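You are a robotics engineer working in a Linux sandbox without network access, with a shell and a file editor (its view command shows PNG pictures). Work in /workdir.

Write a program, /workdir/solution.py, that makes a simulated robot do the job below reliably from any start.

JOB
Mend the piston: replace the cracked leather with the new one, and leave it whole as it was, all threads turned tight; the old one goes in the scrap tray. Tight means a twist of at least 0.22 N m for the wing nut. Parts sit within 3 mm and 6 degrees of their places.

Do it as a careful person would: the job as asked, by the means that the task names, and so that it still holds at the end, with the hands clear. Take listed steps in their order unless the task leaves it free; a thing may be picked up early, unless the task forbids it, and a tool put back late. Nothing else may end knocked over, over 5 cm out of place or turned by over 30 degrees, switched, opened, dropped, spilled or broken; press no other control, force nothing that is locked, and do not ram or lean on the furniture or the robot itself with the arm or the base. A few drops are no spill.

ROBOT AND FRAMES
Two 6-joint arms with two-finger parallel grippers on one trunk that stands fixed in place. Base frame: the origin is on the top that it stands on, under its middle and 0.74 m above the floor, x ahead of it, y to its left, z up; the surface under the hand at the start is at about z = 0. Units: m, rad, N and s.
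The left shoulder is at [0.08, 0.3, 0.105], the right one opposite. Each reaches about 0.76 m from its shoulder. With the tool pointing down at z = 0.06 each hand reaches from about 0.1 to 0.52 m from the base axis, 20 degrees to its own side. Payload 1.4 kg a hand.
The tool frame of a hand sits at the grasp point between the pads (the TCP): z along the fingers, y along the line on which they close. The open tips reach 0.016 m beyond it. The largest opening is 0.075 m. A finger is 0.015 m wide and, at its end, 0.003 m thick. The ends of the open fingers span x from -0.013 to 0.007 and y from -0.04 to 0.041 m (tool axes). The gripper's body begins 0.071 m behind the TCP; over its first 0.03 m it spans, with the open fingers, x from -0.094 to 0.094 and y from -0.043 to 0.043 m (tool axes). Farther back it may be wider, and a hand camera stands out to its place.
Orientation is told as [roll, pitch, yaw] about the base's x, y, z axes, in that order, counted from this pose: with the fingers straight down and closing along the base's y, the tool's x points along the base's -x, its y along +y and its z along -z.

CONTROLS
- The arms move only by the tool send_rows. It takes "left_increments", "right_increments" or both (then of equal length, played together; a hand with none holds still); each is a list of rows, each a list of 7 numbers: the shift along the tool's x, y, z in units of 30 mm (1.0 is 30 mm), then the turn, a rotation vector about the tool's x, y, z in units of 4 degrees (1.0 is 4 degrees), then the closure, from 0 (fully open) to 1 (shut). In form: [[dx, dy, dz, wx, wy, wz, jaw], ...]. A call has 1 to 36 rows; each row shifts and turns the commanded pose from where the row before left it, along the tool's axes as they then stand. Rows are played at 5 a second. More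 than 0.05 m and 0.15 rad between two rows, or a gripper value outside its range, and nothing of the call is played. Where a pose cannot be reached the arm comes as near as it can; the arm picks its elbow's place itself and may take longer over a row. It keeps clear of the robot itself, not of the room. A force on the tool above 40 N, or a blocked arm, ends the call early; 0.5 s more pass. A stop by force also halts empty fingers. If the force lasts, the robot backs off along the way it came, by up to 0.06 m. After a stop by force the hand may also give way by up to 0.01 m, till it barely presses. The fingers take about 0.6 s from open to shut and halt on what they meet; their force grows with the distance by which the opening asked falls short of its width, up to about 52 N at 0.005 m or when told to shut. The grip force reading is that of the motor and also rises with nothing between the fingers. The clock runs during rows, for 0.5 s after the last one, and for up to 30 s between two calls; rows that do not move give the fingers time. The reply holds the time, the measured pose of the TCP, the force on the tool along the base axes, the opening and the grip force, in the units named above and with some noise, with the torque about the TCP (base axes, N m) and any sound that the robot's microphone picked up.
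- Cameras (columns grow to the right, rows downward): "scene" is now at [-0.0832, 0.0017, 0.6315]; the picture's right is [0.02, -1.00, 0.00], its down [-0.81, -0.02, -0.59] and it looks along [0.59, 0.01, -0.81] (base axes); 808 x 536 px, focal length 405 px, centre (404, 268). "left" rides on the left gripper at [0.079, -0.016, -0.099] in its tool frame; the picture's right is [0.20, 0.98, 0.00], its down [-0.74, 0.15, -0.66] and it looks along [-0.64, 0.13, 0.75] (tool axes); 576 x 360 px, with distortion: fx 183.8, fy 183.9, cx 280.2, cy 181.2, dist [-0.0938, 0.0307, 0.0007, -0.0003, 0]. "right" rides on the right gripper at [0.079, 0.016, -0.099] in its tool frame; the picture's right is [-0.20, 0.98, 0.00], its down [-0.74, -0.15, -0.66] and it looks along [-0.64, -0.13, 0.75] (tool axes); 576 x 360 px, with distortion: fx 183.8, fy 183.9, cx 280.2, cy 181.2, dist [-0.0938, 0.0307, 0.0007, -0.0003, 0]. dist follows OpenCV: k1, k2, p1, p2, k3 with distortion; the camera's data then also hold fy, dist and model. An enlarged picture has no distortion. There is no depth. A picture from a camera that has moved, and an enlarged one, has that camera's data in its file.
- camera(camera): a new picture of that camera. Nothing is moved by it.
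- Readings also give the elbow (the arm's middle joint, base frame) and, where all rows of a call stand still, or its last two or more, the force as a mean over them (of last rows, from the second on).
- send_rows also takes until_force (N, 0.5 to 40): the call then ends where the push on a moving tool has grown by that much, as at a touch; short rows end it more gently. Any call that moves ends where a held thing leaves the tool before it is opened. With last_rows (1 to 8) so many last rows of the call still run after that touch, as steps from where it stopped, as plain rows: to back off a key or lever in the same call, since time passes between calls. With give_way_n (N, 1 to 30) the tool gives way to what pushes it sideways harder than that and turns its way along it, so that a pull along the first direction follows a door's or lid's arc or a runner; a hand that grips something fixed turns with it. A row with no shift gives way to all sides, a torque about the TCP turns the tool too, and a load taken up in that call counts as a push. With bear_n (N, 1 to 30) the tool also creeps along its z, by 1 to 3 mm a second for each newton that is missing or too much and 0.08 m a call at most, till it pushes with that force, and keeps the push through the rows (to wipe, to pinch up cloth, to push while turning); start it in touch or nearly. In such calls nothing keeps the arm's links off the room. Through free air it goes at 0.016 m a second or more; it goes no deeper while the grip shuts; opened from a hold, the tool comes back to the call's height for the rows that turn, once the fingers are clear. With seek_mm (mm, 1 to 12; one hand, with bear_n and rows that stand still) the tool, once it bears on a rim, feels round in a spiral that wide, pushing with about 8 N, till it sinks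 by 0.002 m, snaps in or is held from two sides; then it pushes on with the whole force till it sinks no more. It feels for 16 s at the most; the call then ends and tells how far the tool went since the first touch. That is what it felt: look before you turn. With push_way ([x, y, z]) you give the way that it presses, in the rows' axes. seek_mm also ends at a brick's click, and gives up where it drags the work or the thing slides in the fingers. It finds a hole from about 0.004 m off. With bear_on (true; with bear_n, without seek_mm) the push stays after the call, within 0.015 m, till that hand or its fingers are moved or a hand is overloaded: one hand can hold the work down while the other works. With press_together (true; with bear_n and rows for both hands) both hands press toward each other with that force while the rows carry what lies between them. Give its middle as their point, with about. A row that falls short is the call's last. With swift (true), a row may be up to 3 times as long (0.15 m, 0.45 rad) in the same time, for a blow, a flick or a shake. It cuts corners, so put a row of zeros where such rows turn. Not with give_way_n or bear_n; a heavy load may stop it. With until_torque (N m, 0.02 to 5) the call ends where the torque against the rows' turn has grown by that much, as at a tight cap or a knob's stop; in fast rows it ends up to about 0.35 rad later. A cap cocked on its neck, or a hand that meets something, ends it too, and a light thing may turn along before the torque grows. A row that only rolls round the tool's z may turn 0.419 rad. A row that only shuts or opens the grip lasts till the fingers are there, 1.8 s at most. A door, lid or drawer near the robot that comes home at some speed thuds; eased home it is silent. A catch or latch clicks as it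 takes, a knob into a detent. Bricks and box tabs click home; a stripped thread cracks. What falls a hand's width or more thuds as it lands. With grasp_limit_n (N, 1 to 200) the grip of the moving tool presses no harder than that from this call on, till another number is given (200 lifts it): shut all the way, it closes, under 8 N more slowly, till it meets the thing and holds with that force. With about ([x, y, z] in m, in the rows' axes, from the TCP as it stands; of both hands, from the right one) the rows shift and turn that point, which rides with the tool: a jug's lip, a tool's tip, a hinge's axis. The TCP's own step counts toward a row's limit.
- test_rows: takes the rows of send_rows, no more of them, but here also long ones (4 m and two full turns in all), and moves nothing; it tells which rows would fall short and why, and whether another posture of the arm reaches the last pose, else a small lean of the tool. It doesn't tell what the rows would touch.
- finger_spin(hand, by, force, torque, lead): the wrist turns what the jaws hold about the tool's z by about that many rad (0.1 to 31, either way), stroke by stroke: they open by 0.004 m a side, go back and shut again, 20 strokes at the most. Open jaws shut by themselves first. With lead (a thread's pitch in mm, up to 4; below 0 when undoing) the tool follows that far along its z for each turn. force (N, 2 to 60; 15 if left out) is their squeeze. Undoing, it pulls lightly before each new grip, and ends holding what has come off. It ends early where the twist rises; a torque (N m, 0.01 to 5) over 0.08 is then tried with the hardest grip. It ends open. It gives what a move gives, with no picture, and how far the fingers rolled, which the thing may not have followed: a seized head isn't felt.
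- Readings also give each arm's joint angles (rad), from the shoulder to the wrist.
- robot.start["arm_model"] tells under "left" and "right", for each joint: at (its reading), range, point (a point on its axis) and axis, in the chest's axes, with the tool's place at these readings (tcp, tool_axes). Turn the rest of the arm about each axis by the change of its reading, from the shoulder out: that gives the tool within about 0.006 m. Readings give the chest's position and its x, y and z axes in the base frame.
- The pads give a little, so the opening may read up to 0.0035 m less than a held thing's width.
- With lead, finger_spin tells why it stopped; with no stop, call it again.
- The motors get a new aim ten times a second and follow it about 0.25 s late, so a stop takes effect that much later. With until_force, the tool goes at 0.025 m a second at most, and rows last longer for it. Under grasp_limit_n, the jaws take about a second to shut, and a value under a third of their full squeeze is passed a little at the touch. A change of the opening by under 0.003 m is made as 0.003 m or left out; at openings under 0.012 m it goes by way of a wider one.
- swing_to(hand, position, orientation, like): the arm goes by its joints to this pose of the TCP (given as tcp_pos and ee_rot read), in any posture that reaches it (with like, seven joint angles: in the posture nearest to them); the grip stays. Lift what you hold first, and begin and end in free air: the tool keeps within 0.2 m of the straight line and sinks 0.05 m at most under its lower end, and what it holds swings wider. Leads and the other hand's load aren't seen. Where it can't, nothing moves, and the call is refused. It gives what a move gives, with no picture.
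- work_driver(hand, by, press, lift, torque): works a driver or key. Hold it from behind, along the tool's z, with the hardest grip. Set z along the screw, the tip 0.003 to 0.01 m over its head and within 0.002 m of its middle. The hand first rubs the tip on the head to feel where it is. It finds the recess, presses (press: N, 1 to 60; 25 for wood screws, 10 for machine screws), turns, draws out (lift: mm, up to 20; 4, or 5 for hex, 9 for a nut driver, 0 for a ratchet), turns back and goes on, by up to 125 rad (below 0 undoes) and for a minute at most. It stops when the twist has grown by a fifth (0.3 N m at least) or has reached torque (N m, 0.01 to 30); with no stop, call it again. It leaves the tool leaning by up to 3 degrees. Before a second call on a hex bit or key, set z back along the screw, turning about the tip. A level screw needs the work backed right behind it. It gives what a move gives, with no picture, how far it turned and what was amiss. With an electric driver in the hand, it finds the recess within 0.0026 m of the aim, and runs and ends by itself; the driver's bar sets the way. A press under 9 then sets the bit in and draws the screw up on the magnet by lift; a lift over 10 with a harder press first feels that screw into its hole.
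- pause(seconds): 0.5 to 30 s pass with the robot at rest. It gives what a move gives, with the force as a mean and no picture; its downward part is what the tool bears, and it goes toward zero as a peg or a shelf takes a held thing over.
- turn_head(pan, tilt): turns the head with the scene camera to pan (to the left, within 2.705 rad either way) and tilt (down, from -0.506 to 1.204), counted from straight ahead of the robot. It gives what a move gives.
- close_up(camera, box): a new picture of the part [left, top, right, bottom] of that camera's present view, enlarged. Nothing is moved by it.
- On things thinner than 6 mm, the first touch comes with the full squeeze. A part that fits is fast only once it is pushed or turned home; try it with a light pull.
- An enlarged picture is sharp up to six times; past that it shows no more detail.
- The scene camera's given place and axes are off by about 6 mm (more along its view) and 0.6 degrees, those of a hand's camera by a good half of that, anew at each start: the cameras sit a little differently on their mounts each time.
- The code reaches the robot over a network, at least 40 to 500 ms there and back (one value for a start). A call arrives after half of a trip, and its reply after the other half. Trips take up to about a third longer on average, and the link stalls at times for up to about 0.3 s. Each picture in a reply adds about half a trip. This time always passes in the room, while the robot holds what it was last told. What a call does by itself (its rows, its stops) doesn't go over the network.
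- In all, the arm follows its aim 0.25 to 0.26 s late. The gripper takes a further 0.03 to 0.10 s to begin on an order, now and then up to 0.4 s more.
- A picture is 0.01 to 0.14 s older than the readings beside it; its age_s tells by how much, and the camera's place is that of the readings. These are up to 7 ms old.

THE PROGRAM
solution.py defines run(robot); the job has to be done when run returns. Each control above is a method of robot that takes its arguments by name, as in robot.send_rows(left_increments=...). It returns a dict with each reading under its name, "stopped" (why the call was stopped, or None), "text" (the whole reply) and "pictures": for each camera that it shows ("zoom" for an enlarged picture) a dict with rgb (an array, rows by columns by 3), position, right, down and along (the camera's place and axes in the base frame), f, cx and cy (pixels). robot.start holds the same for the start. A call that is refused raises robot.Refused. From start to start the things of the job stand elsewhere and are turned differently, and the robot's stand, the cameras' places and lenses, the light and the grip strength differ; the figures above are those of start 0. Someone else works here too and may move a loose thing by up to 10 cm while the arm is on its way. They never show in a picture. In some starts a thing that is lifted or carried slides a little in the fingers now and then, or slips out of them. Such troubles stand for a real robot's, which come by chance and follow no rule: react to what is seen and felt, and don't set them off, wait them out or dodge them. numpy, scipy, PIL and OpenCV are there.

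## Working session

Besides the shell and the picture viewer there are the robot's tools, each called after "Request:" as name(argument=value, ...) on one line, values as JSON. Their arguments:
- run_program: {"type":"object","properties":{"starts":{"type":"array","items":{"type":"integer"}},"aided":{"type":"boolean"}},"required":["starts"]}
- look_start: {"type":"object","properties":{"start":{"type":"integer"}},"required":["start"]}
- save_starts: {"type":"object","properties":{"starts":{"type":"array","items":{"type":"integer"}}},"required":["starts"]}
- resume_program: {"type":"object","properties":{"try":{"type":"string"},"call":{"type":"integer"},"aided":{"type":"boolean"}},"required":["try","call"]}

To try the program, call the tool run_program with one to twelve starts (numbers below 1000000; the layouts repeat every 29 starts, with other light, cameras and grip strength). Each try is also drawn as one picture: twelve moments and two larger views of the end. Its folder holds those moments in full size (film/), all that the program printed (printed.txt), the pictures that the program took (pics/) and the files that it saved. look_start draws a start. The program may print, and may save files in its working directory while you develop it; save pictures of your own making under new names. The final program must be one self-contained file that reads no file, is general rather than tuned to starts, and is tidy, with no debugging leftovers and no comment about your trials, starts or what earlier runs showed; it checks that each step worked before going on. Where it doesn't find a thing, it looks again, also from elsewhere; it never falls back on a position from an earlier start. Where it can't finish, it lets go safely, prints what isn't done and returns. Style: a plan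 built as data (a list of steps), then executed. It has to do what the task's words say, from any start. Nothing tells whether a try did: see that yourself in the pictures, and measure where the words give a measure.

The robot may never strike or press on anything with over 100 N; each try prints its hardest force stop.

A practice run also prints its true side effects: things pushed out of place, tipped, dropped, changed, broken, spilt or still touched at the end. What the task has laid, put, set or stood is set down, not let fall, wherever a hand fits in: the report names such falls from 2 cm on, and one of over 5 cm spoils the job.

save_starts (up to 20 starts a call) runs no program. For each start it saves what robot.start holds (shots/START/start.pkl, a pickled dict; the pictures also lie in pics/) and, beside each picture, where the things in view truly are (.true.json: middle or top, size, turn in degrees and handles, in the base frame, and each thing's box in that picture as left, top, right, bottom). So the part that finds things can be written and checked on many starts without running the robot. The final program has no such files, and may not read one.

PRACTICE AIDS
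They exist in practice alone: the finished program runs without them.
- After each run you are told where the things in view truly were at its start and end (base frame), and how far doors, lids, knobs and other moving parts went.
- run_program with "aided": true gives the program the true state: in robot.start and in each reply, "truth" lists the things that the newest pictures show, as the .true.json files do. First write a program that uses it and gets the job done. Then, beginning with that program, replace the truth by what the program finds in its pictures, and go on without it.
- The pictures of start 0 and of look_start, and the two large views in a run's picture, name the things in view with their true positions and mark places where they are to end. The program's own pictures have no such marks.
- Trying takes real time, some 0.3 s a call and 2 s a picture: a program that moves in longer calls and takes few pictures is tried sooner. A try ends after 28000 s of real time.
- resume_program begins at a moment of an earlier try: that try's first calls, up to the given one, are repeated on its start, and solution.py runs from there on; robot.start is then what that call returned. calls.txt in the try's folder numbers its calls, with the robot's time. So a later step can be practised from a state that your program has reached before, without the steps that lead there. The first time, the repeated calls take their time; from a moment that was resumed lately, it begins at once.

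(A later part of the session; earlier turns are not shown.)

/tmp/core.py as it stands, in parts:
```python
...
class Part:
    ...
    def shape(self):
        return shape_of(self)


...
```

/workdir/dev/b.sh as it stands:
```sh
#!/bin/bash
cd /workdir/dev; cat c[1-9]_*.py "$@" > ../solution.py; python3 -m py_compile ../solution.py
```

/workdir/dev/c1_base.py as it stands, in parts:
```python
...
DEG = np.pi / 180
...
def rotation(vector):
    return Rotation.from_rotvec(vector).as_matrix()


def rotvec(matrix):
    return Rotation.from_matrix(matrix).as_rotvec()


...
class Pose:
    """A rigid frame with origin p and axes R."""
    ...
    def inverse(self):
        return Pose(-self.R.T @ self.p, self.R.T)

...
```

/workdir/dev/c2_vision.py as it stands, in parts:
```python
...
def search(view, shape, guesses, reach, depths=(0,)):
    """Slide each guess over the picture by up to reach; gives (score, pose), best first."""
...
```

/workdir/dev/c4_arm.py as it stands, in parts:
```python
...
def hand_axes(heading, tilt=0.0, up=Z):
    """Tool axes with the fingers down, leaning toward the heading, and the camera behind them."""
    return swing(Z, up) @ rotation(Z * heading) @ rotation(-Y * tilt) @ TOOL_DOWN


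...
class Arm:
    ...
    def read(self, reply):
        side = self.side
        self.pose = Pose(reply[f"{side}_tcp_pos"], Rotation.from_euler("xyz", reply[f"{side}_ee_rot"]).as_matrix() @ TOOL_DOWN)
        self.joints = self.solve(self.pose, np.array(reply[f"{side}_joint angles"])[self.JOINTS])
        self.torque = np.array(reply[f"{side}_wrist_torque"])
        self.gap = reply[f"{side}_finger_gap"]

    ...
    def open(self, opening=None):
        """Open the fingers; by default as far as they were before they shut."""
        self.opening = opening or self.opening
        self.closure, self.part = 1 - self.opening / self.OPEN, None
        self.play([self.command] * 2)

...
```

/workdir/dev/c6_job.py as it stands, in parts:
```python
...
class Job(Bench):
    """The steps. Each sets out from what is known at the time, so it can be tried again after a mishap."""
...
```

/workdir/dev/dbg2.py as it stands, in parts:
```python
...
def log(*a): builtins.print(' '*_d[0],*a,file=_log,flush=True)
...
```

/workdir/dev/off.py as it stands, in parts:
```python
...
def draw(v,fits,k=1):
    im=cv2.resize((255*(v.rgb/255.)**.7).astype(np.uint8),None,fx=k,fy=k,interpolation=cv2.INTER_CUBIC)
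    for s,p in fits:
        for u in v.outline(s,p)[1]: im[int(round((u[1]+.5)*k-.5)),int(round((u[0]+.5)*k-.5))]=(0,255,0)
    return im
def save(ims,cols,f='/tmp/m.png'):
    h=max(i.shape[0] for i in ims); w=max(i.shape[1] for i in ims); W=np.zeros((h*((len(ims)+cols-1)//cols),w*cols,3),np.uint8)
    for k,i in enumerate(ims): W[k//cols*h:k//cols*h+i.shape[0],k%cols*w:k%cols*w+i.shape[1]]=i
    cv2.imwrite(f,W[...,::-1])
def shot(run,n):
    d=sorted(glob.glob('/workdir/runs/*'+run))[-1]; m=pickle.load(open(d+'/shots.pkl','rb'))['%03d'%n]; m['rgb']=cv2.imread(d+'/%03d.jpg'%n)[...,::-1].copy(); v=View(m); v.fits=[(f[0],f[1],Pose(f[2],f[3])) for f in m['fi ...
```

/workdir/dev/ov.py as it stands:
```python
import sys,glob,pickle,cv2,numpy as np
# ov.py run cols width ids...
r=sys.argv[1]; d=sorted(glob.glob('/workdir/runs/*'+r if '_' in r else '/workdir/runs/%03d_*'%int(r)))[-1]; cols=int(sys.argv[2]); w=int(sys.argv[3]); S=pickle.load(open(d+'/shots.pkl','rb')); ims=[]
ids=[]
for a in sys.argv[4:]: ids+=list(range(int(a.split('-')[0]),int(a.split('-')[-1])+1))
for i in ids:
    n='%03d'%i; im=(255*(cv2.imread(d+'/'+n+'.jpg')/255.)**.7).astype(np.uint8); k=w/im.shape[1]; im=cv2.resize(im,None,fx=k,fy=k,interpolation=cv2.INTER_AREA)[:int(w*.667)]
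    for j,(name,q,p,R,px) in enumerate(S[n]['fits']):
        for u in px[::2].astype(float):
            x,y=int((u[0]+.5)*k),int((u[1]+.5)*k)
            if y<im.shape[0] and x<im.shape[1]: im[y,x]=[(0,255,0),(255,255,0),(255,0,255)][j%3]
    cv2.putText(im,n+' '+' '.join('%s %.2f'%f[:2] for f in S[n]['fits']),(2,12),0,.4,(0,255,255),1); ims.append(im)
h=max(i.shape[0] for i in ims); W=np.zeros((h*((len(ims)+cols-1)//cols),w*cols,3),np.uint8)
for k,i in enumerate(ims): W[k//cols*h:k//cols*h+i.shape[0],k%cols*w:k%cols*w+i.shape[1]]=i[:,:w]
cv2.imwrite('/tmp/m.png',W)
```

```bash
cd /workdir/runs && grep "< grasp_nut\|comes_free [NP]\|!!!" 027_start32/log.txt | sed 's/^ *//;s/< grasp_nut//;s/< comes_free/CF/' | cut -c1-60| tr '\n' ' ' | cut -c1-2200; echo; n=$(grep -n '< grasp_nut' 027_start32/log.txt | sed -n 16p | cut -d: -f1); sed -n "$((n-6)),$((n+14))p" 027_start32/log.txt | cut -c1-150 | sed 's/^ *//;s/ B \[.*//'; for s in 30 32 41; do grep " B " 027_start$s/log.txt | head -4 | sed 's/^ *//' | cut -c1-170; done
```

```text
 (-0.9907,0.1423)  (-1.589,0.1429)  (-1.597,0.1436)  (-1.601,0.1445)  (-1.594,0.1448)  (-1.596,0.1457)  (-1.598,0.1465)  (-1.607,0.1473)  (-1.593,0.148)  (-1.61,0.1486) CF None  (-1.779,0.1496) CF None  (-1.406,0.1504) CF None  (-1.588,0.1508) CF None  (-1.553,0.1507) CF None  (-1.528,0.1508) CF None  (-1.583,0.1508) CF None  (-1.604,0.1507) CF None  (-1.599,0.1507) CF None  (-1.603,0.1507) CF None  (-1.59,0.1508) CF None  (-1.179,0.1509) CF None  (1.161,0.1506) CF None  (-1.519,0.1509) CF None  (-1.61,0.1508) CF None !!! While trying to unscrew the wing nut and set it aside: t  (-1.611,0.1509) CF None  (-1.611,0.1507) CF None  (-1.433,0.1507) CF None  (-1.767,0.1507) CF None  (1.285,0.1505) CF None  (-1.811,0.1506) CF None  (-1.805,0.1505) CF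 None  (-1.49,0.1506) CF None  (-1.61,0.1507) CF None  (-1.605,0.1508) CF None  (-1.412,0.1509) CF None  (-1.759,0.1507) CF None  (-1.276,0.1505) CF None  (-1.645,0.1505) CF None  (-1.599,0.1506) CF None  (-1.606,0.1507) CF None  (-1.425,0.1507) CF None  (-1.782,0.1506) CF None  (-1.269,0.1504) CF None  (-1.603,0.1507) CF None  (-1.593,0.1503) CF None  (-1.58,0.1506) CF None  (-1.611,0.1505) CF None  (-1.417,0.1507) CF None !!! While trying to unscrew the wing nut and set it aside: t  (-1.768,0.1504) CF None  (-1.583,0.1508) !!! While trying to unscrew the wing nut and set it aside: s  (-1.611,0.1509) CF P[288 145 168] !!! While trying to fit the new leather: the arm fell short. !!! While trying to fit the new leather: the arm fell short. !!! While trying to fit the new leather: the arm fell short. !!! While trying to fit the new leather: the arm fell short. !!! While trying to fit the new leather: the arm fell short. !!! While trying to fit the new leather: the arm fell short. !!! Not done: fit the new leather; fit the valve seat; fit t 

> grasp_nut 1.571 -1.571 0.1508 t=348/436
mv l 24 P[293 140 169] err [-0.1 -0.3 -6.1] 0.7 F [ 1.4 -1.7  1.4] Tz 0.01 gap 74.5 sl 0.07
see 039 rod7 0.70 at [293.7 139.7 158.2] d [ 4.1 -5.8  1.3] ax [-0.3 -0.4]
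see 039 nut 0.86 at [293.9 140.  156.9] d [ 0.1  0.4 -0. ] ax [-0.4  0.2]
mv l 1 P[293 140 169] err [-0.6  0.2 -6.4] 0.5 F [-0.3  1.3  0.2] Tz 0.06 gap 74.5 sl 0.08
shut gap 22.8 38.3
< grasp_nut (-1.583,0.1508)
mv l 24 P[289 145 168] err [ 0.5 -0.1 -5.5] 0.9 F [ 0.9 -1.1  0.2] Tz -0.03 gap 22.8 sl 0.07
> comes_free t=364/453
mv l 3 P[290 146 170] err [-0.2  0.2 -7.3] 1.1 F [-2.5 -0.2  0. ] Tz 0.00 gap 22.8 sl 0.10
see 040 rod7 0.75 at [289.8 145.4 156.9] d [-4.   5.7 -1. ] ax [0.3 0.4]
see 040 nut 0.84 at [289.8 145.9 155.9] d [0.2 0.5 0. ] ax [ 3.1 -1.1]
< comes_free None
> grasp_nut 1.571 -1.571 0.1508 t=369/459
mv l 24 P[293 140 169] err [ 1.3  0.1 -6. ] 0.8 F [ 1.2 -1.3  0. ] Tz 0.02 gap 74.9 sl 0.07
see 041 rod7 0.72 at [294.  139.6 158.5] d [ 4.2 -5.9  1.5] ax [-0.3 -0.3]
see 041 nut 0.88 at [294.2 139.8 157.1] d [ 0.1  0.2 -0.1] ax [-0.7 -0.1]
mv l 1 P[293 140 169] err [ 0.1  1.1 -4.5] 0.5 F [ 0.2 -0.5 -1.4] Tz 0.01 gap 74.9 sl 0.08
shut gap 22.8 34.0
< grasp_nut (-1.604,0.1507)
mv l 25 P[289 145 168] err [ 0.4 -0.7 -3.9] 1.4 F [0.1 0.1 1.2] Tz -0.03 gap 22.8 sl 0.07
mv l 11 P[250 389 160] err [-0.3  1.3 -0.5] 0.3 F [1.4 0.  1.4] Tz 0.01 gap 75.0 sl 0.13 B [ 1  1 -2  2 -2  3] [ 4 11 10  8  7  4]
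mv r 11 P[ 250 -389  160] err [-0.9  0.8  0.3] 0.4 F [1.5 0.1 1.6] Tz 0.00 gap 75.0 sl 0.11 B [-3  3 -2  0 -3 -1] [ 7  9 10  9  6  6]
mv l 18 P[287 141 213] err [-0.9 -0.8 -0.1] 0.9 F [ 1.7 -0.9  1.3] Tz 0.00 gap 75.0 sl 0.05 B [ 3  1 -2  2  4 -1] [ 6 10 10  8  4  2]
mv l 17 P[284 150 217] err [ 0.1  2.5 -2.9] 0.4 F [-0.7 -0.7 -1.7] Tz -0.01 gap 74.6 sl 0.04 B [ 6  3 -8  4  3  1] [ 4  9 13  6  4  4]
mv l 11 P[250 389 160] err [-1.5  1.4  1.5] 0.6 F [1.5 0.9 1.4] Tz -0.01 gap 74.9 sl 0.14 B [ 1  1  2 -3 -3  5] [ 5 10 12 11  6  3]
mv r 11 P[ 250 -389  160] err [ 0.2 -0.9  0.1] 1.1 F [0.6 0.6 1.5] Tz -0.04 gap 74.9 sl 0.09 B [-3  0  0  1 -6 -6] [ 7 11 11  8  4  2]
mv l 16 P[280 153 213] err [-0.1 -1.8 -2.2] 1.2 F [ 1.6 -0.2  0.7] Tz 0.00 gap 74.9 sl 0.06 B [ 3  0 -2  1  3 -1] [ 6 11 10  8  2  2]
mv l 16 P[285 149 217] err [-0.2 -0.3 -8.7] 0.8 F [ 0.4 -0.5 -1.4] Tz 0.02 gap 74.9 sl 0.06 B [ 8  6 -8  7  9  0] [ 9  7 14  5  6  2]
mv l 11 P[250 389 160] err [-1.8 -0.4  0.9] 0.4 F [ 1.  -0.1  1.8] Tz -0.01 gap 75.0 sl 0.12 B [-1  4 -1 -2 -2  1] [ 6  9 11 10  7  5]
mv r 11 P[ 250 -389  160] err [-1.9  0.1 -0.5] 0.5 F [1.7 0.3 1.2] Tz 0.00 gap 75.0 sl 0.11 B [-2  4 -4  0 -4  0] [6 9 9 9 5 6]
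mv l 16 P[304 159 213] err [ 1.8 -1.1  2.1] 0.8 F [ 1.8 -0.5  1.4] Tz 0.05 gap 75.0 sl 0.06 B [ 2  0  5 -5  2 -2] [ 8 11 14 12  4  3]
mv l 16 P[284 142 215] err [ 6.6 -4.3  1.3] 1.5 F [ 0.5 -1.3  0.9] Tz -0.03 gap 75.0 sl 0.05 B [ 2 -2  7  1  2 -1] [ 7 12 13  8  4  4]
```

```bash
cd /workdir/runs && for s in 32 35 47; do echo == $s; n=$(grep -n '!!!.*fit the new' 027_start$s/log.txt | head -1 | cut -d: -f1); sed -n "$((n-7)),$((n+1))p" 027_start$s/log.txt | cut -c1-260 | sed 's/^ *//;s/ B \[.*//'; done
```

```text
== 32
mv r 17 P[ 250 -389  160] err [2.7 0.9 2. ] 0.5 F [-0.9  0.6 -0.7] Tz 0.01 gap 63.5 sl 0.28
> go left P[175 153  67] t=1443/1743
mv l 16 P[175 153  67] err [-0.2 -2.1 -0. ] 0.5 F [1.  0.3 0.3] Tz 0.03 gap 23.9 sl 0.28
see 160 new 0.89 at [160.7 135.6   7.2] d [ 12.7 -11.1   7.1] ax [-2.5  1.4]
> go left P[136 122  41] t=1447/1747
TEXT left hand out of reach, approached as far as the arm can: row 9 (row 9: the arm would meet the robot's body; short by 0.003 m and 0.07 rad)
TEXT left hand out of reach, approached as far as the arm can: row 9 (row 9: the arm would meet the robot's body; short by 0.003 m and 0.07 rad)
!!! While trying to fit the new leather: the arm fell short.
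> recover t=1450/1749
== 35
mv l 23 P[110  69  66] err [ 3.2  4.8 -3.1] 1.0 F [0.6 0.1 0.9] Tz 0.00 gap 24.3 sl 0.28
see 073 new 0.86 at [118.6  62.4  14.1] d [-19.3  -9.4  14. ] ax [2.5 4.9]
> go left P[143  80  46] t=563/725
mv l 5 P[143  80  46] err [ 5.6  2.  -1.2] 0.8 F [ 0.3 -0.9  0.7] Tz 0.01 gap 24.3 sl 0.40
see 074 new 0.69 at [124.6  65.8  17.1] d [5.8 3.1 3.5] ax [-1.2  0.1]
TEXT left hand out of reach, approached as far as the arm can: row 1 (row 1: the arm would meet the robot's body; short by 0.003 m and 0.017 rad)
TEXT left hand out of reach, approached as far as the arm can: row 1 (row 1: the arm would meet the robot's body; short by 0.003 m and 0.017 rad)
!!! While trying to fit the new leather: the arm fell short.
> recover t=567/728
== 47
mv l 24 P[130  59  67] err [-5.4  3.3 -1.3] 1.2 F [ 0.1 -1.   1.4] Tz 0.03 gap 23.8 sl 0.26
see 073 new 0.77 at [98.5 85.7  6.8] d [-7.2 37.9  6.5] ax [-1.1  1.4]
> go left P[70 88 40] t=540/701
mv l 6 P[70 88 40] err [ 0.5 -0.2  1.4] 0.6 F [ 1.2 -1.9  2. ] Tz -0.03 gap 23.8 sl 0.42
see 074 new 0.68 at [95.6 84.9 11. ] d [-2.8 -0.9  4.3] ax [0.4 0.7]
TEXT left hand out of reach, approached as far as the arm can: row 1 (row 1: the arm would meet the robot's body; short by 0.005 m and 0.017 rad)
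TEXT left hand out of reach, approached as far as the arm can: row 1 (row 1: the arm would meet the robot's body; short by 0.005 m and 0.017 rad)
!!! While trying to fit the new leather: the arm fell short.
> recover t=544/704
```

View /workdir/runs/027_start35/film.png

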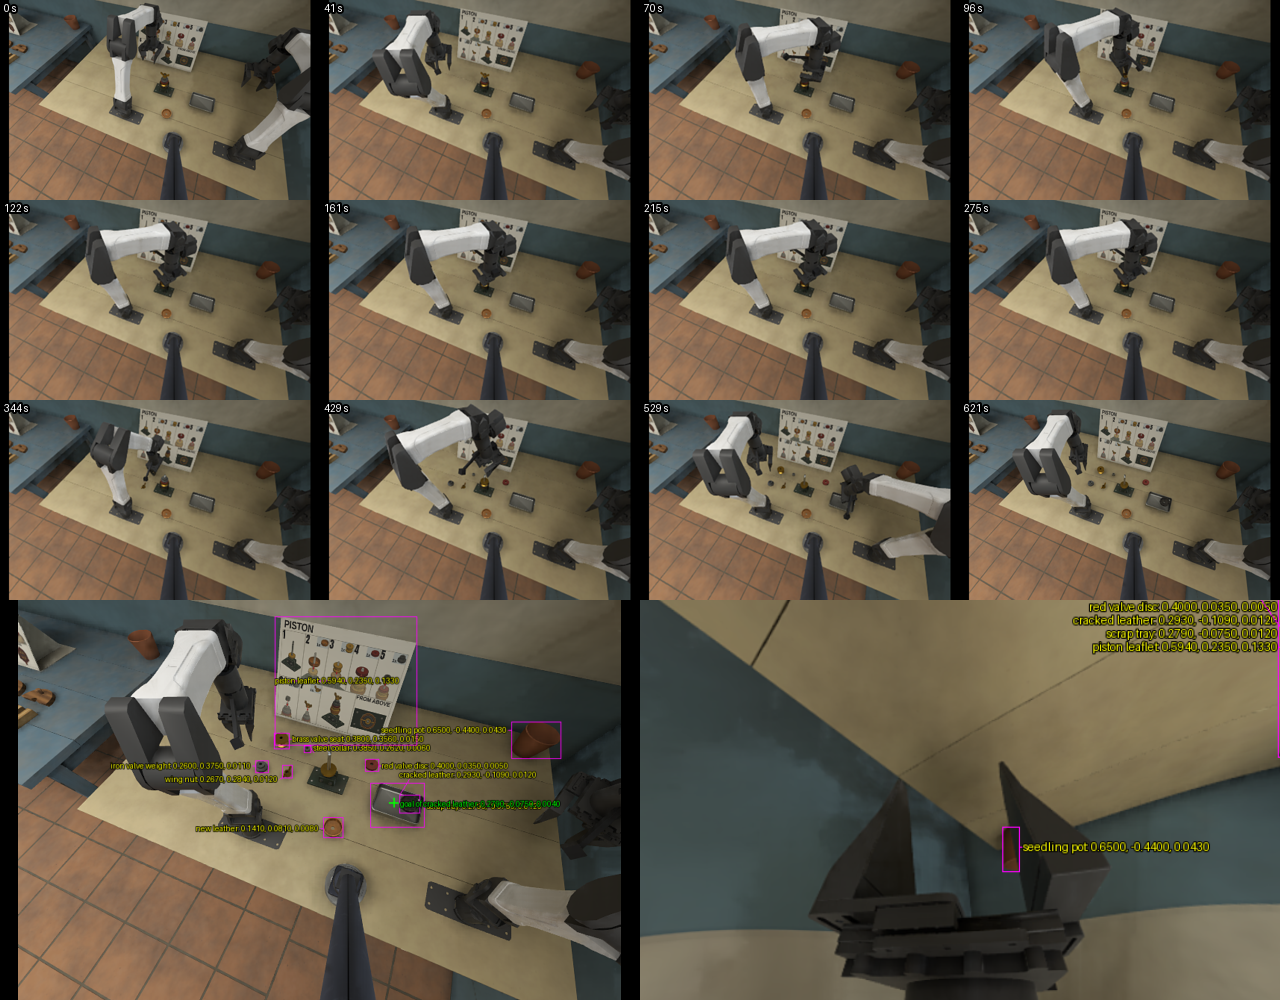

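```bash
cd /workdir/runs && for s in 46 55; do echo == $s; n=$(grep -n '!!!.*fit the valve disc' 027_start$s/log.txt | head -1 | cut -d: -f1); sed -n "$((n-34)),$((n+2))p" 027_start$s/log.txt | cut -c1-200 | sed 's/^ *//;s/ B \[.*//;s/ sl .*//' | grep -v "see .* rod"; done
```

```text
== 46
mv l 23 P[190 165 202] err [-6.5 -1.8 -0.1] 1.0 F [0.8 0.1 0.7] Tz -0.03 gap 41.1
see 104 disc 0.87 at [191.3 160.  182.8] d [ 0.5  1.8 -0.3] ax [ 1.  -0.1]
FOOT [ -5.3  -0.6 181.7]
mv l 6 P[188 165 176] err [-0.9 -2.1  0.7] 0.4 F [ 0.4 -0.8  1.3] Tz 0.04 gap 41.1
see 105 disc 0.81 at [194.8 160.1 158. ] d [-0.4  0.1  0.3] ax [-0.   0.1]
FOOT [ -1.6  -1.4 156.2]
mv l 1 P[189 165 177] err [-0.9  0.6 -1.3] 0.7 F [-1.3  0.6 -2.5] Tz -0.02 gap 41.1
see 106 disc 0.80 at [195.6 162.4 156.4] d [-0.1  0.2 -0.1] ax [0.  0.1]
FOOT [ -1.    0.9 155.1]
mv l 1 P[189 164 176] err [ 1.1 -0.   0.2] 0.1 F [ 1.4 -0.1  0.6] Tz 0.00 gap 41.1
see 107 disc 0.81 at [197.4 161.  157.9] d [ 0.1 -0.5  0.4] ax [ 0.  -0.1]
FOOT [  1.1  -0.2 156.5]
mv l 1 P[189 165 176] err [-0.4 -0.8  1.5] 0.6 F [0.2 1.2 0.1] Tz 0.00 gap 41.1
see 108 disc 0.82 at [195.9 160.2 158.5] d [ 0.2 -0.2 -0.5] ax [0.  0.1]
FOOT [ -0.   -0.4 157.4]
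mv l 8 P[188 165 163] err [ 0.5 -0.4  4.5] 1.1 F [-0.5 -0.1  5.6] Tz 0.01 gap 41.1
> feel P[188 165 163] 0.0015 t=689/846
mv l 21 P[188 165 163] err [ 0.2 -0.8  4.6] 1.0 F [ 0.3 -0.9  5.5] Tz -0.02 gap 41.1
> feel P[188 165 163] 0.003 t=694/851
mv l 21 P[188 165 163] err [ 0.3 -1.1  4.5] 1.0 F [-0.2 -0.1  6.5] Tz 0.00 gap 41.1
> feel P[188 165 163] 0.0045 t=699/856
mv l 21 P[188 165 163] err [ 0.6 -1.5  4.5] 1.0 F [ 1.3 -0.7  5.3] Tz -0.01 gap 41.1
see 109 disc 0.79 at [196.6 160.1 148.8] d [0.  0.6 0. ] ax [-0.4  0.3]
FOOT [  0.8  -1.  147.9]
mv l 6 P[187 165 142] err [ 2.1 -2.9 22.8] 4.7 F [-3.7  4.1 18.3] Tz 0.02 gap 41.1
see 110 disc 0.85 at [197.8 158.6 145.9] d [ 0.3 -0.3 -0.3] ax [ 0.1 -0.5]
FOOT [  1.8  -1.7 147.9]
!!! While trying to fit the valve disc: the valve disc is stuck on the rod.
> recover t=707/866
mv l 5 P[189 161 197] err [ 1.2  0.3 -0.6] 0.5 F [ 0.3  0.5 -2. ] Tz -0.03 gap 41.1
== 55
see 103 disc 0.51 at [234.1 402.4   1. ] d [-0.1  0.8  0.4] ax [0.  0.3]
shut gap 40.6 27.8
mv l 7 P[233 399  52] err [-0.6 -0.3 -1.1] 0.3 F [ 0.  -0.2 -1.5] Tz 0.02 gap 40.6
see 104 disc 0.60 at [236.7 406.5  30.6] d [ 5.5  0.9 -4.1] ax [-3.3  0.7]
> align -0.6996 t=668/855
> go left P[236 151 204] t=668/855
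mv l 21 P[236 151 204] err [-0.6  1.4 -1.9] 0.5 F [-0.4  1.4 -1.3] Tz 0.01 gap 40.6
see 105 disc 0.69 at [245.4 145.8 180.7] d [ 4.4 -1.5 -0.8] ax [-0.9 -0.6]
FOOT [  2.4  -2.1 178.9]
mv l 5 P[233 155 179] err [ 0.3 -0.5  0.8] 0.2 F [ 1.7 -1.2  1.5] Tz 0.03 gap 40.6
see 106 disc 0.72 at [242.6 147.2 159.3] d [-0.  -0.3  0.5] ax [0.5 0.6]
FOOT [ -1.2  -1.2 157. ]
mv l 1 P[234 156 179] err [-0.9 -0.3  0.3] 0.3 F [ 0.4 -0.8  1. ] Tz -0.03 gap 40.6
see 107 disc 0.68 at [242.5 148.4 158.5] d [-0.5  0.1 -0. ] ax [0.5 0.3]
FOOT [ -0.9   0.1 156.2]
mv l 1 P[234 155 179] err [ 0.3 -0.7  0.2] 0.3 F [ 0.5 -0.1  0.5] Tz -0.02 gap 40.6
see 108 disc 0.69 at [244.1 147.1 158. ] d [ 0.6 -0.  -0.5] ax [-0.9 -0.7]
FOOT [  0.7  -0.8 155.9]
mv l 1 P[234 155 180] err [ 0.7 -0.6 -1. ] 0.4 F [-2.  -0.3 -1.7] Tz -0.01 gap 40.6
see 109 disc 0.71 at [243.9 147.7 157.5] d [-0.4  0.2  0.4] ax [0.5 0.6]
FOOT [  0.   -0.7 155.3]
mv l 7 P[234 155 166] err [ 0.6 -1.   3.2] 0.8 F [1.2 0.5 2.9] Tz -0.02 gap 40.6
see 110 disc 0.68 at [244.3 147.3 148.4] d [ 0.2  0.  -0.2] ax [-0.8 -0.6]
FOOT [  1.1  -0.8 146. ]
mv l 5 P[233 155 145] err [ 2.2 -0.7 21.8] 3.4 F [-2.7  1.5 17.1] Tz 0.01 gap 40.6
see 111 disc 0.68 at [245.5 147.  145.9] d [0.4 0.2 0.1] ax [0.1 0.1]
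FOOT [  1.5  -1.1 146. ]
!!! While trying to fit the valve disc: the valve disc is stuck on the rod.
> recover t=687/882
mv l 4 P[236 154 197] err [ 0.6 -0.5  0.2] 0.2 F [-0.3  0.4 -1.4] Tz 0.03 gap 40.6
```

```bash
cd /workdir/dev && python3 ov.py 027_start46 2 576 108-110 && cp /tmp/m.png /tmp/a.png && python3 ov.py 027_start55 2 576 110 111 && python3 -c "
import cv2,numpy as np
a=cv2.imread('/tmp/a.png'); b=cv2.imread('/tmp/m.png'); a[a.shape[0]//2:,576:]=b[:,576:]; cv2.imwrite('/tmp/m.png',a)"; cd ../runs; for s in 46 55 50; do echo == $s; sed -n '/> fit valve disc/,/> fit valve w/p' 027_start$s/log.txt | grep "FOOT\|!!!\|feel" | sed 's/^ *//;s/FOOT//;s/While trying to fit the valve disc: the valve disc//;s/> feel.*/feel/;s/  */ /g' | tr '\n' ' ' | cut -c1-1300; echo; done
```

```text
== 46
 [ -5.3 -0.6 181.7]  [ -1.6 -1.4 156.2]  [ -1. 0.9 155.1]  [ 1.1 -0.2 156.5]  [ -0. -0.4 157.4] feel feel feel  [ 0.8 -1. 147.9]  [ 1.8 -1.7 147.9] !!! is stuck on the rod.  [ 1.2 -2.3 178.8]  [ 0.3 2.9 154.9]  [ 0.3 1. 155.5]  [ -0.6 -0. 155.8] feel feel feel  [ -2.1 -2.4 147.9]  [ -1.5 -2.8 148.4] !!! is stuck on the rod.  [ 0.9 -2. 179.9]  [ 0.1 2.3 156.2]  [ -0.1 0.4 155.8] feel feel feel  [ -1.1 -0.9 147.6]  [ -0.1 -1.7 148.2] !!! is stuck on the rod.  [ 4.2 -3.2 178.6]  [ -0.8 1.2 158.2]  [ -0.3 -0.3 156.7] feel feel feel  [ -0.6 -0.8 147.8]  [ 0.2 -1.5 148.2] !!! is stuck on the rod.  [ 0.4 -1.1 178.9]  [ 0.4 1.9 156.4]  [ -0.5 0.8 156. ]  [ 0. 0.1 155.4] feel feel feel  [ -0.5 -1.8 148.1] !!! did not go onto the rod.  [ -0.2 -1.1 181.5]  [ 0.6 1.9 155.9]  [ 0.8 0.6 156.1]  [ -0. -1. 155.9]  [ -1. 0.2 156.4]  [ 0.1 0.6 156.2] feel feel feel  [ -0.7 -0.5 147.9]  [ 0.5 -1.5 148. ] !!! is stuck on the rod. !!! Not done: fit the valve disc; fit the valve weight; fit the collar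; start the wing nut on its thread; turn the wing nut tight; take the hands clear. 

== 55
 [ 2.4 -2.1 178.9]  [ -1.2 -1.2 157. ]  [ -0.9 0.1 156.2]  [ 0.7 -0.8 155.9]  [ 0. -0.7 155.3]  [ 1.1 -0.8 146. ]  [ 1.5 -1.1 146. ] !!! is stuck on the rod.  [ 1.6 -1.3 180.6]  [ -0.4 0.3 155.6]  [ -0.1 0.4 146.4]  [ 0.4 0. 146.2] !!! is stuck on the rod.  [ 0.7 -1. 180.5]  [ 0.1 -0.4 155.9]  [ -0.5 0.2 146. ]  [ -0.1 -0.2 145.8] !!! is stuck on the rod.  [ 1.8 -0.5 180. ]  [ -0.9 -1. 156. ]  [ -0.5 -0.2 155.7]  [ -0.3 -0.1 145.9]  [ -1.9 0.7 147.7] !!! is stuck on the rod.  [ 2.2 -2. 175.8]  [ -0.5 0.9 157.7]  [ 0.4 1.1 154.1]  [ 0.5 0.2 156. ]  [ 0.3 -0.8 145.8]  [ 0.4 -1. 145.8] !!! is stuck on the rod.  [ 1.5 -0.9 182.5]  [ 0.8 0.1 156.2]  [ 0. -0.2 145.9]  [ 0.1 -0.3 145.9] !!! is stuck on the rod. !!! Not done: fit the valve disc; fit the valve weight; fit the collar; start the wing nut on its thread; turn the wing nut tight; take the hands clear. 

== 50
!!! is not where it was expected.  [ -3.1 1.2 182.3]  [ 1.4 -0.9 155.5]  [ 0.7 2.7 156. ]  [ 0.8 0.4 155.2] feel feel feel  [ 1.1 -0.9 149. ] !!! did not go onto the rod.  [ -1.8 1.1 181.6]  [ 0.7 -0.4 156.7] feel  [ 3.1 -1.3 142.7]  [ 3.2 -1.6 120.7]  [ 2.4 -1.3 96.9] 
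```

View /tmp/m.png

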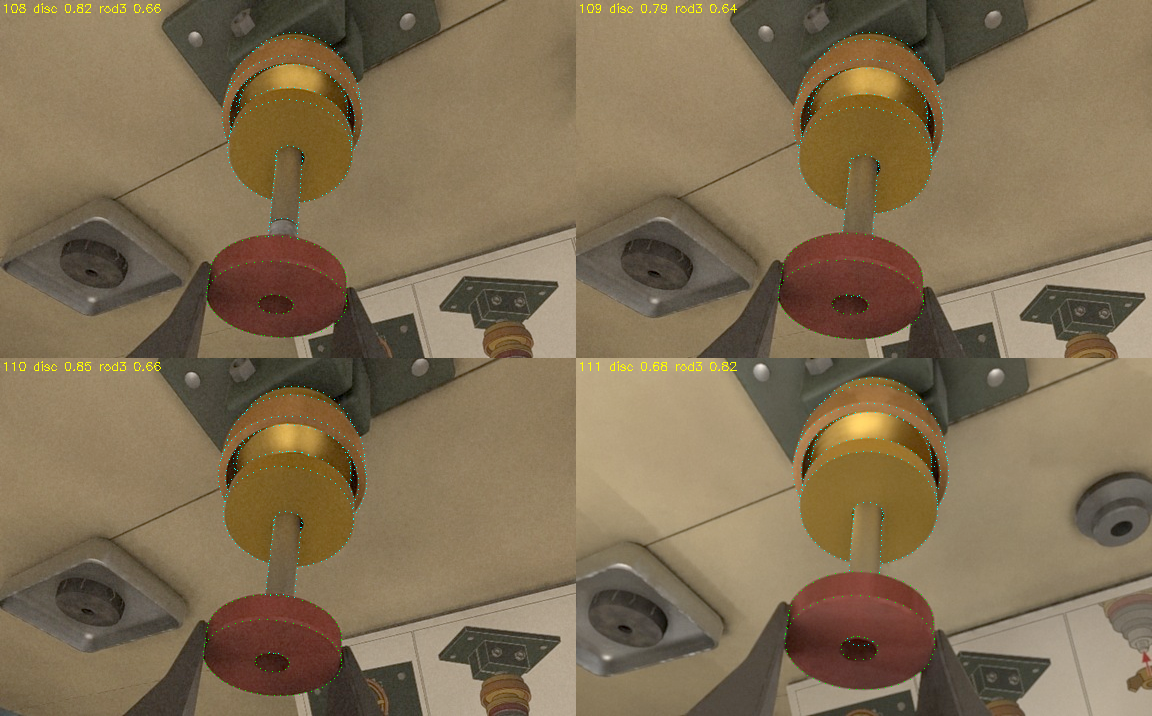

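```bash
cd /workdir/runs && for d in 025_start3[1468] 027_start{32,35,46,47,50,55}; do awk -v d=$d '/shut gap 4[01]\./{g=$3" "$4;k=3} k>0&&/see .* disc/{sub(/ at .*\] d/," d");print d,g,$0;k--}' $d/log.txt | sed 's/  */ /g' | cut -c5-110; done | head -44
```

```text
start31 40.5 30.5 see 053 disc 0.59 d [ 4. 1.3 -2.3] ax [-0.3 0.7]
start31 40.5 30.5 see 055 disc 0.76 d [-1.7 1.3 2. ] ax [2.4 1.3]
start31 40.5 30.5 see 056 disc 0.35 d [-8.6 -0.5 11.1] ax [0.5 1.9]
start31 40.6 30.7 see 061 disc 0.62 d [ 3.2 -3.2 -1.3] ax [-0.8 1.4]
start31 40.6 30.7 see 062 disc 0.61 d [ 2.3 0.2 -0.7] ax [-0.4 -0.6]
start31 40.6 30.7 see 063 disc 0.73 d [-3.4 -2.5 1.4] ax [2. 3.6]
start34 41.3 31.6 see 053 disc 0.61 d [ 4.5 -0.4 -3.2] ax [-1. -0.4]
start34 41.3 31.6 see 054 disc 0.60 d [-0. -0.7 -0.4] ax [-1.5 -0. ]
start34 41.3 31.6 see 055 disc 0.70 d [-5.9 1.2 2.8] ax [0.8 0.1]
start34 41.3 30.8 see 121 disc 0.59 d [ 4.7 -6.2 -2.8] ax [-0.1 -1.1]
start34 41.3 30.8 see 122 disc 0.87 d [-0.1 0.7 -0.3] ax [-0.2 -0.1]
start34 41.3 30.8 see 123 disc 0.80 d [-0.3 0.2 -0.1] ax [0.5 0.7]
start36 40.8 27.0 see 052 disc 0.62 d [ 2.8 0.1 -1.1] ax [0. 0.6]
start36 40.8 27.0 see 053 disc 0.58 d [-0.4 4.3 -1.2] ax [-0.7 -0.2]
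start36 40.8 27.0 see 054 disc 0.82 d [-1.7 0.2 2.1] ax [-1. -0.4]
start38 40.6 27.2 see 051 disc 0.61 d [ 2.9 -0.2 -2.1] ax [-0.3 0.4]
start38 40.6 27.2 see 052 disc 0.58 d [-1.3 -0.5 -0. ] ax [-0.6 -0.2]
start38 40.6 27.2 see 053 disc 0.78 d [-3.5 -0.6 0.8] ax [1. 0.8]
start32 40.7 25.6 see 142 disc 0.58 d [ 3.4 0.8 -1.5] ax [-0.1 1. ]
start32 40.7 25.6 see 143 disc 0.57 d [-0. -0.8 -0.9] ax [-0.5 -0.5]
start32 40.7 25.6 see 144 disc 0.77 d [-2.4 -1.3 2.1] ax [-0.3 0.5]
start35 40.7 26.7 see 052 disc 0.59 d [ 4.2 0.6 -2.7] ax [-0.4 0.1]
start35 40.7 26.7 see 053 disc 0.58 d [ 0.1 0.1 -1.4] ax [-0.3 0. ]
start35 40.7 26.7 see 054 disc 0.77 d [-1.9 -2. 1. ] ax [-1.7 4.4]
start46 41.1 29.4 see 050 disc 0.60 d [ 4.3 1.4 -2.4] ax [-0.3 0.5]
start46 41.1 29.4 see 051 disc 0.64 d [ 0.2 -2. -0.7] ax [-1. 0.]
start46 41.1 29.4 see 052 disc 0.68 d [-6.9 0.8 2.5] ax [ 2.8 -1.5]
start46 41.1 30.3 see 103 disc 0.64 d [ 5. 0.4 -2.6] ax [-0.7 0.3]
start46 41.1 30.3 see 104 disc 0.87 d [ 0.5 1.8 -0.3] ax [ 1. -0.1]
start46 41.1 30.3 see 105 disc 0.81 d [-0.4 0.1 0.3] ax [-0. 0.1]
start47 40.7 31.1 see 054 disc 0.60 d [ 4.5 1.2 -3.1] ax [-1.3 0.6]
start47 40.7 31.1 see 055 disc 0.56 d [1.2 0. 0.2] ax [ 0. -0.]
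start47 40.7 31.1 see 056 disc 0.73 d [-3.2 0.8 2.1] ax [-0.3 -1.6]
start50 40.8 25.8 see 051 disc 0.56 d [ 3.7 0.2 -2.5] ax [-0.1 0. ]
start50 40.8 25.8 see 052 disc 0.60 d [ 4.7 -0.1 -2.8] ax [-1.5 0.3]
start50 40.8 25.8 see 053 disc 0.77 d [-5.7 -1.1 3.9] ax [-1.3 -0.2]
start50 40.8 25.4 see 126 disc 0.56 d [ 4.9 -2. -2.9] ax [-0.4 1.2]
start50 40.8 25.4 see 127 disc 0.83 d [-2.9 0.8 0.6] ax [ 0.9 -1.1]
start50 40.8 25.4 see 128 disc 0.79 d [-0.2 0.1 0.2] ax [0. 0.2]
start55 40.6 28.8 see 053 disc 0.52 d [ 4.1 0.5 -2.7] ax [-0.9 0.1]
start55 40.6 28.8 see 054 disc 0.60 d [-3. 1.5 -0.6] ax [-0.8 -0.2]
start55 40.6 28.8 see 055 disc 0.79 d [-5.3 -0.9 2.8] ax [ 3.2 -0.3]
start55 40.6 27.8 see 104 disc 0.60 d [ 5.5 0.9 -4.1] ax [-3.3 0.7]
start55 40.6 27.8 see 105 disc 0.69 d [ 4.4 -1.5 -0.8] ax [-0.9 -0.6]
```

```bash
cd /workdir/runs && for s in 35 50; do echo == $s; sed -n '/> go right P.* 1[34][0-9]\]/,/> fit new/p' 027_start$s/log.txt | cut -c1-200 | sed 's/^ *//;s/ B \[.*//;s/ sl .*//;s/ Tz [^ ]*//;s/  */ /g' | grep -v "see .* pair\|> go" | tail -n +5 | head -36; done; grep -h -A1 "see .* seat 0.[89]" 027_start{32,46,47,55}/log.txt | grep shut
```

```text
== 35
== 50
< find P[ 377 -145 6]
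> fit new leather t=487/675
    shut gap 32.7 7.6
    shut gap 31.9 7.7
     shut gap 46.9 51.6
    shut gap 50.2 6.8
    shut gap 33.6 6.5
     shut gap 46.7 51.0
```

```bash
cd /workdir/runs && cat > ../dev/lg.sh <<'EOF'
#!/bin/bash
# lg.sh run from to [exclude]
sed -n "/$2/,/$3/p" /workdir/runs/*$1/log.txt | cut -c1-200 | sed 's/^ *//;s/ B \[.*//;s/ sl .*//;s/ Tz [^ ]*//;s/  */ /g;s/\[ /[/g;s/While trying to //;s/ t=.*//' | grep -v "${4:-ZZZ}"
EOF
chmod +x ../dev/lg.sh; ../dev/lg.sh 027_start35 '> go right P\[[0-9 -]* 1[34][0-9]\]' '> fit new' "see .* pair" | head -5;  for s in 35 50; do echo == $s; ../dev/lg.sh 027_start$s '< meeting' '> fit new' "pair\|> go\|mv l\|free_spot" | tail -n +6; done
```

```text
> go right P[219 -146 140]
mv r 8 P[219 -146 140] err [-2. -0.8 -3.5] 0.6 F [-1.1 0.4 -2. ] gap 64.3
see 072 tray 0.66 at [286. -67.4 7.8] d [-0.1 1. 0.1] ax [0.5 2.4]
< find P[286 -67 8]
> fit new leather
== 35
mv r 1 P[250 -10 218] err [-0.2 0.7 -0.3] 0.1 F [0.5 -0.5 1.3] gap 75.1
shut gap 49.9 9.4
mv r 4 P[250 -16 218] err [-1.3 0.7 -1.7] 0.7 F [0.3 3.1 0.2] gap 48.6
mv r 5 P[250 -24 217] err [0.9 -0.5 -3.6] 0.9 F [0.3 1.7 0.5] gap 51.1
mv r 5 P[251 -33 217] err [0. -0.7 -2. ] 0.7 F [0.6 1.8 -1. ] gap 51.1
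see 064 seat 0.88 at [240.5 3.2 223.7] d [-1. 0.6 0.1] ax [0.2 0.2]
shut gap 11.3 33.8
mv r 5 P[252 -79 213] err [-0.5 -0.6 -1. ] 0.2 F [1.1 1.9 1.6] gap 11.7
> set_aside valve seat
> park left left
mv r 24 P[250 -389 160] err [-0.2 0.1 0.3] 0.5 F [-1. 1.5 0.7] gap 11.7
see 065 seat 0.86 at [383.4 359.5 39.3] d [1.6 0.7 -1.9] ax [-0.2 -0.1]
> set_down left [380. 360. 0.] 0.1853
see 066 seat 0.95 at [387.1 354.5 8.2] d [4.4 -3. -1.4] ax [-3.3 2.2]
> scrap
mv r 17 P[273 -102 109] err [0.2 2.9 3.5] 0.9 F [-0.4 0.3 -0.6] gap 11.5
see 067 tray 0.71 at [287.6 -80. 7.2] d [24.2 -6.5 6. ] ax [-2.8 0.2]
mv r 8 P[283 -82 69] err [1.3 -0.1 -2.7] 0.4 F [-0.1 0.9 0.6] gap 11.5
see 068 tray 0.64 at [283.6 -83.4 7.6] d [-4. 3.4 0.5] ax [0.2 1.3]
> set_down right [283.6 -83.4 11.6] 0.2449 0.064
mv r 5 P[279 -86 47] err [0.4 -0.7 0.7] 0.1 F [1.2 -0.3 1.1] gap 11.5
mv r 1 P[279 -86 44] err [-0.1 -0.5 0.8] 0.1 F [0. 0. 1.5] gap 11.5
mv r 1 P[279 -86 41] err [0.3 -0.3 0.7] 0.1 F [1. 0.4 0.5] gap 11.5
mv r 1 P[279 -86 38] err [-0.2 -0.6 1.1] 0.1 F [-0.1 0.3 0.9] gap 11.5
mv r 1 P[279 -86 35] err [-0.4 -0.6 0.2] 0.1 F [-0.1 -0.8 1.1] gap 11.5
mv r 1 P[279 -86 32] err [-0.1 -0.7 0.3] 0.1 F [1.2 0.4 0.5] gap 11.5
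mv r 1 P[279 -86 29] err [-0.7 -0.8 -0. ] 0.1 F [0.8 0.5 1.4] gap 11.5
mv r 1 P[279 -86 26] err [-0.5 -1.1 0.7] 0.1 F [-1.1 1.4 2.3] gap 11.5
mv r 1 P[279 -86 23] err [-0.4 -1.1 3.5] 0.2 F [-1. 0.1 4.5] gap 11.5
mv r 1 P[279 -87 26] err [0. 0.1 0.3] 0.0 F [0.4 -1. 1.9] gap 11.5
mv r 4 P[280 -87 68] err [-2.3 -3. -5.6] 1.0 F [-0.5 0.1 -0.1] gap 64.3
see 069 old 0.42 at [297.3 -97. 24.8] d [-10.5 -15.7 -0.4] ax [-1.2 -1.3]
see 070 tray 0.45 at [289.2 -68.7 -8.6] d [14.4 -4.7 -16.7] ax [0.2 2.1]
!!! put the cracked leather in the scrap tray: the scrap tray is not where it was expected.
> recover
> scrap
> find scrap tray
mv r 8 P[219 -146 140] err [-2. -0.8 -3.5] 0.6 F [-1.1 0.4 -2. ] gap 64.3
see 072 tray 0.66 at [286. -67.4 7.8] d [-0.1 1. 0.1] ax [0.5 2.4]
< find P[286 -67 8]
> fit new leather
== 50
mv r 1 P[250 -2 213] err [-0.5 0.2 1.1] 0.3 F [1.1 0.3 -0.1] gap 75.0
shut gap 54.9 12.8
TEXT stopped in row 5 (right hand): the held thing left the tool; the commanded pose is now the measured one
TEXT stopped in row 5 (right hand): the held thing left the tool; the commanded pose is now the measured one
mv r 5 P[250 -16 213] err [-4. 2.4 -4.9] 1.6 F [-0.2 4.2 -1.4] gap 48.9
mv r 7 P[249 -26 212] err [-0.9 -0.1 -1. ] 0.4 F [1.4 1.7 -0.1] gap 51.0
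see 063 seat 0.91 at [237.7 2.5 217.7] d [-3.1 4.1 -1.3] ax [0.8 -0.6]
shut gap 9.3 29.1
mv r 5 P[248 -72 210] err [-0.2 0.3 -0.6] 1.0 F [1.7 1.6 0.1] gap 11.7
> set_aside valve seat
> park left left
mv r 24 P[250 -389 160] err [2.5 -0.5 -1.5] 0.4 F [0.1 0.9 -0.2] gap 11.7
see 064 seat 0.92 at [183.2 462.2 37.7] d [5.1 -2.5 0.6] ax [-0.9 0.6]
> set_down left [180. 460. 0.] 1.189
see 065 seat 0.96 at [181.6 463.3 7.6] d [4. 0.2 -0.4] ax [-3.2 -0.5]
> scrap
mv r 18 P[363 -106 109] err [3.2 1.7 3. ] 1.2 F [-2.1 -1.8 0.8] gap 11.7
see 066 tray 0.63 at [375.3 -100.6 0.9] d [5.1 -6.8 -0.6] ax [-0.4 0.5]
mv r 5 P[370 -102 64] err [-1. -1.8 -1.9] 0.3 F [0.1 0.2 1.4] gap 11.7
see 067 tray 0.59 at [372.6 -100.7 3.2] d [-0.6 2.5 2.3] ax [0.7 0.2]
> set_down right [372.6 -100.7 7.2] 0.04042 0.064
mv r 4 P[367 -102 43] err [-0.6 0.1 0.2] 0.3 F [-0.4 -0.4 0.4] gap 11.7
mv r 1 P[367 -102 40] err [0.2 -0.7 -0.1] 0.2 F [-0.5 0.4 1.6] gap 11.7
mv r 1 P[367 -102 37] err [-1.1 -0.1 0.1] 0.3 F [0.2 0.5 0.7] gap 11.7
mv r 1 P[367 -102 34] err [-0.3 -0.9 -0.6] 0.4 F [-0.5 0.2 1.7] gap 11.7
mv r 1 P[367 -102 31] err [-0.7 0.5 -0.2] 0.3 F [0.5 0.5 1.3] gap 11.7
mv r 1 P[367 -102 28] err [0.3 -0.7 0.1] 0.1 F [-0.7 0. 0.5] gap 11.7
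mv r 1 P[367 -102 25] err [-0.7 -0.2 0. ] 0.1 F [0.7 -0.4 1.9] gap 11.7
mv r 1 P[367 -102 22] err [0.2 -1.1 0.5] 0.2 F [0.1 0.1 1.6] gap 11.7
mv r 1 P[367 -102 19] err [-0.2 0.9 3. ] 0.2 F [0. -0.7 2.6] gap 11.7
mv r 2 P[367 -102 16] err [1.1 -0.2 5.6] 0.2 F [-0.7 -0.9 6. ] gap 11.7
mv r 1 P[368 -102 21] err [0. 0.5 0.5] 0.2 F [-0.4 0.3 0.2] gap 11.7
mv r 5 P[368 -102 62] err [0.2 0.4 -3.5] 0.6 F [0.2 -0.5 -1.4] gap 64.5
see 068 old 0.13 at [367. -101.6 29.3] d [6.7 -0.9 -10. ] ax [2.5 -2.5]
!!! put the cracked leather in the scrap tray: the cracked leather is not where it was expected.
> recover
mv r 1 P[369 -101 62] err [1.2 0.7 -0.6] 0.1 F [0. -0.4 -0.7] gap 64.5
> scrap
> find cracked leather
mv r 8 P[298 -149 140] err [0. 0.4 -1.3] 0.5 F [-0.4 1. -0.6] gap 64.5
see 070 old 0.74 at [376.6 -145. 6. ] d [-0.4 0.1 0.7] ax [-0.2 0. ]
see 071 old 0.74 at [376.5 -145. 6. ] d [2.7 1.4 -2.9] ax [-1. 0.5]
see 072 old 0.50 at [370.5 -146.1 31. ] d [-8.5 -0.5 -9.7] ax [0.3 1.6]
< find P[377 -145 6]
> fit new leather
```

```bash
cd /workdir/dev && python3 - <<'EOF'
from off import *
import re
ims=[]
for run in ('027_start35','027_start50','027_start46','027_start47'):
    t=open('/workdir/runs/'+run+'/log.txt').read(); t=t[t.index('< meeting'):]
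    a=int(re.search(r'see (\d+) seat 0\.[89]',t).group(1)); b=int(re.search(r'see (\d+) tray',t).group(1))
    for n in (a-1,a,b+1):
        v=shot(run,n); ims.append(cv2.resize(draw(v,[]),(400,250),interpolation=cv2.INTER_AREA))
save(ims,3)
EOF
```

```text
(no output)
```

View /tmp/m.png

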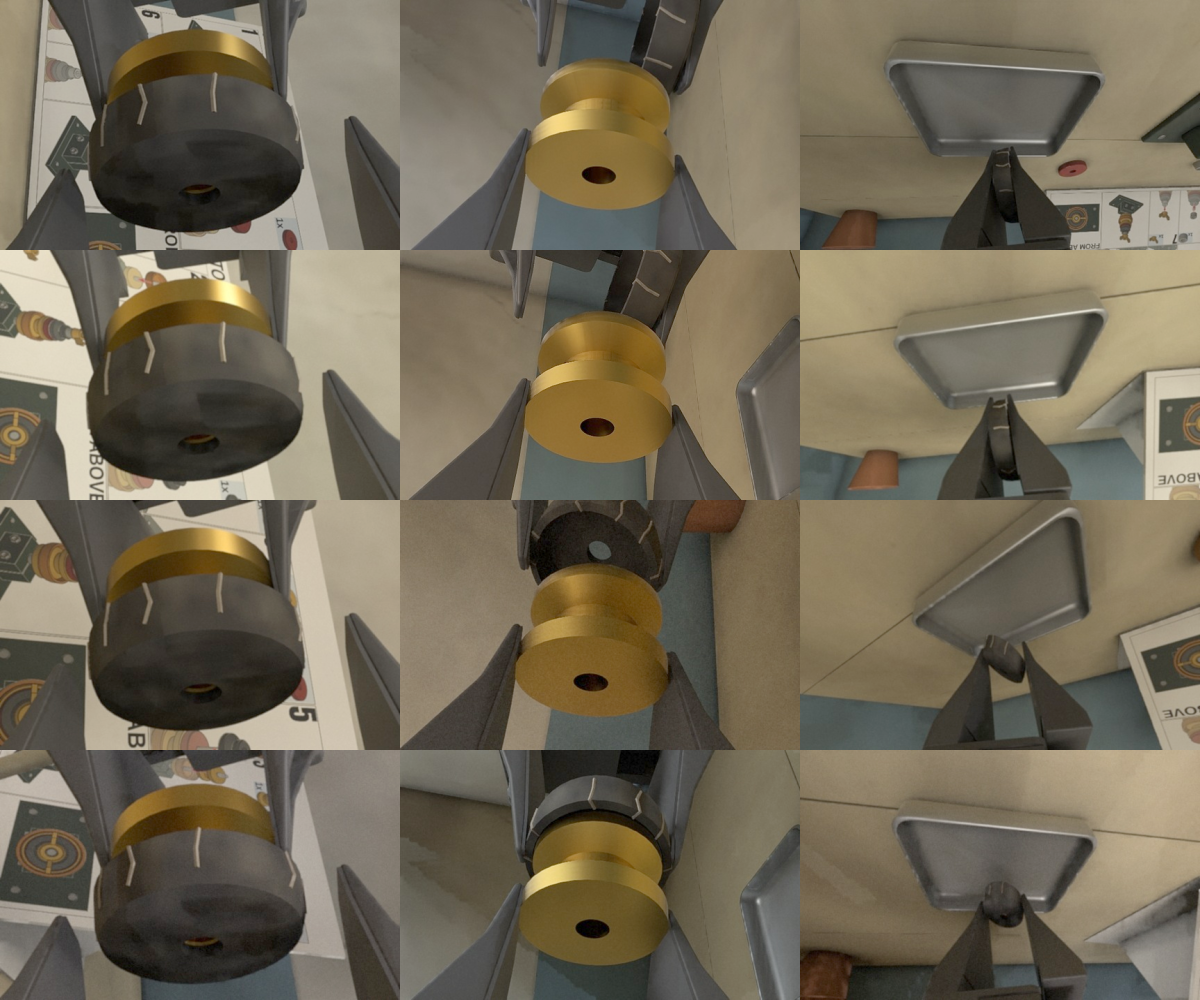

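```bash
cd /workdir/dev && cat > x2.py <<'EOF'
def run(robot):
    job=Job(robot); a=job.arms[0]; out=[]
    for bearing in (-110,-90,-70,-45,0,45):
      for z in (.012,.05):
        for tilt,off in ((35,0),(20,0),(0,0),(35,45),(35,-45),(35,90),(35,-90),(20,90),(20,-90),(-45,90),(-45,-90)):
            b=bearing*DEG; R=hand_axes(b+off*DEG,tilt*DEG); d=rotation(Z*b)@X
            poses=[a.command,Pose(a.base+.26*rotation(Z*b/2)@X+Z*.13,hand_axes(b/2,10*DEG)),Pose(a.base+.24*d+Z*.1,hand_axes(b,10*DEG))]+[Pose(a.base+r*d+Z*z,R) for r in np.arange(.32,.075,-.01)]
            steps=[p.inverse()@q for p,q in zip(poses,poses[1:])]
            rows=[[float(v) for v in (*s.p/.03,*rotvec(s.R)/(4*DEG),.68)] for s in steps]
            try: t=robot.test_rows(left_increments=rows)['text']
            except robot.Refused as e: t='REFUSED '+str(e)
            out.append((bearing,z,tilt,off,t))
    pickle.dump(out,open('t.pkl','wb'))
EOF
./b.sh dbg2.py x2.py
```

```text
(no output)
```

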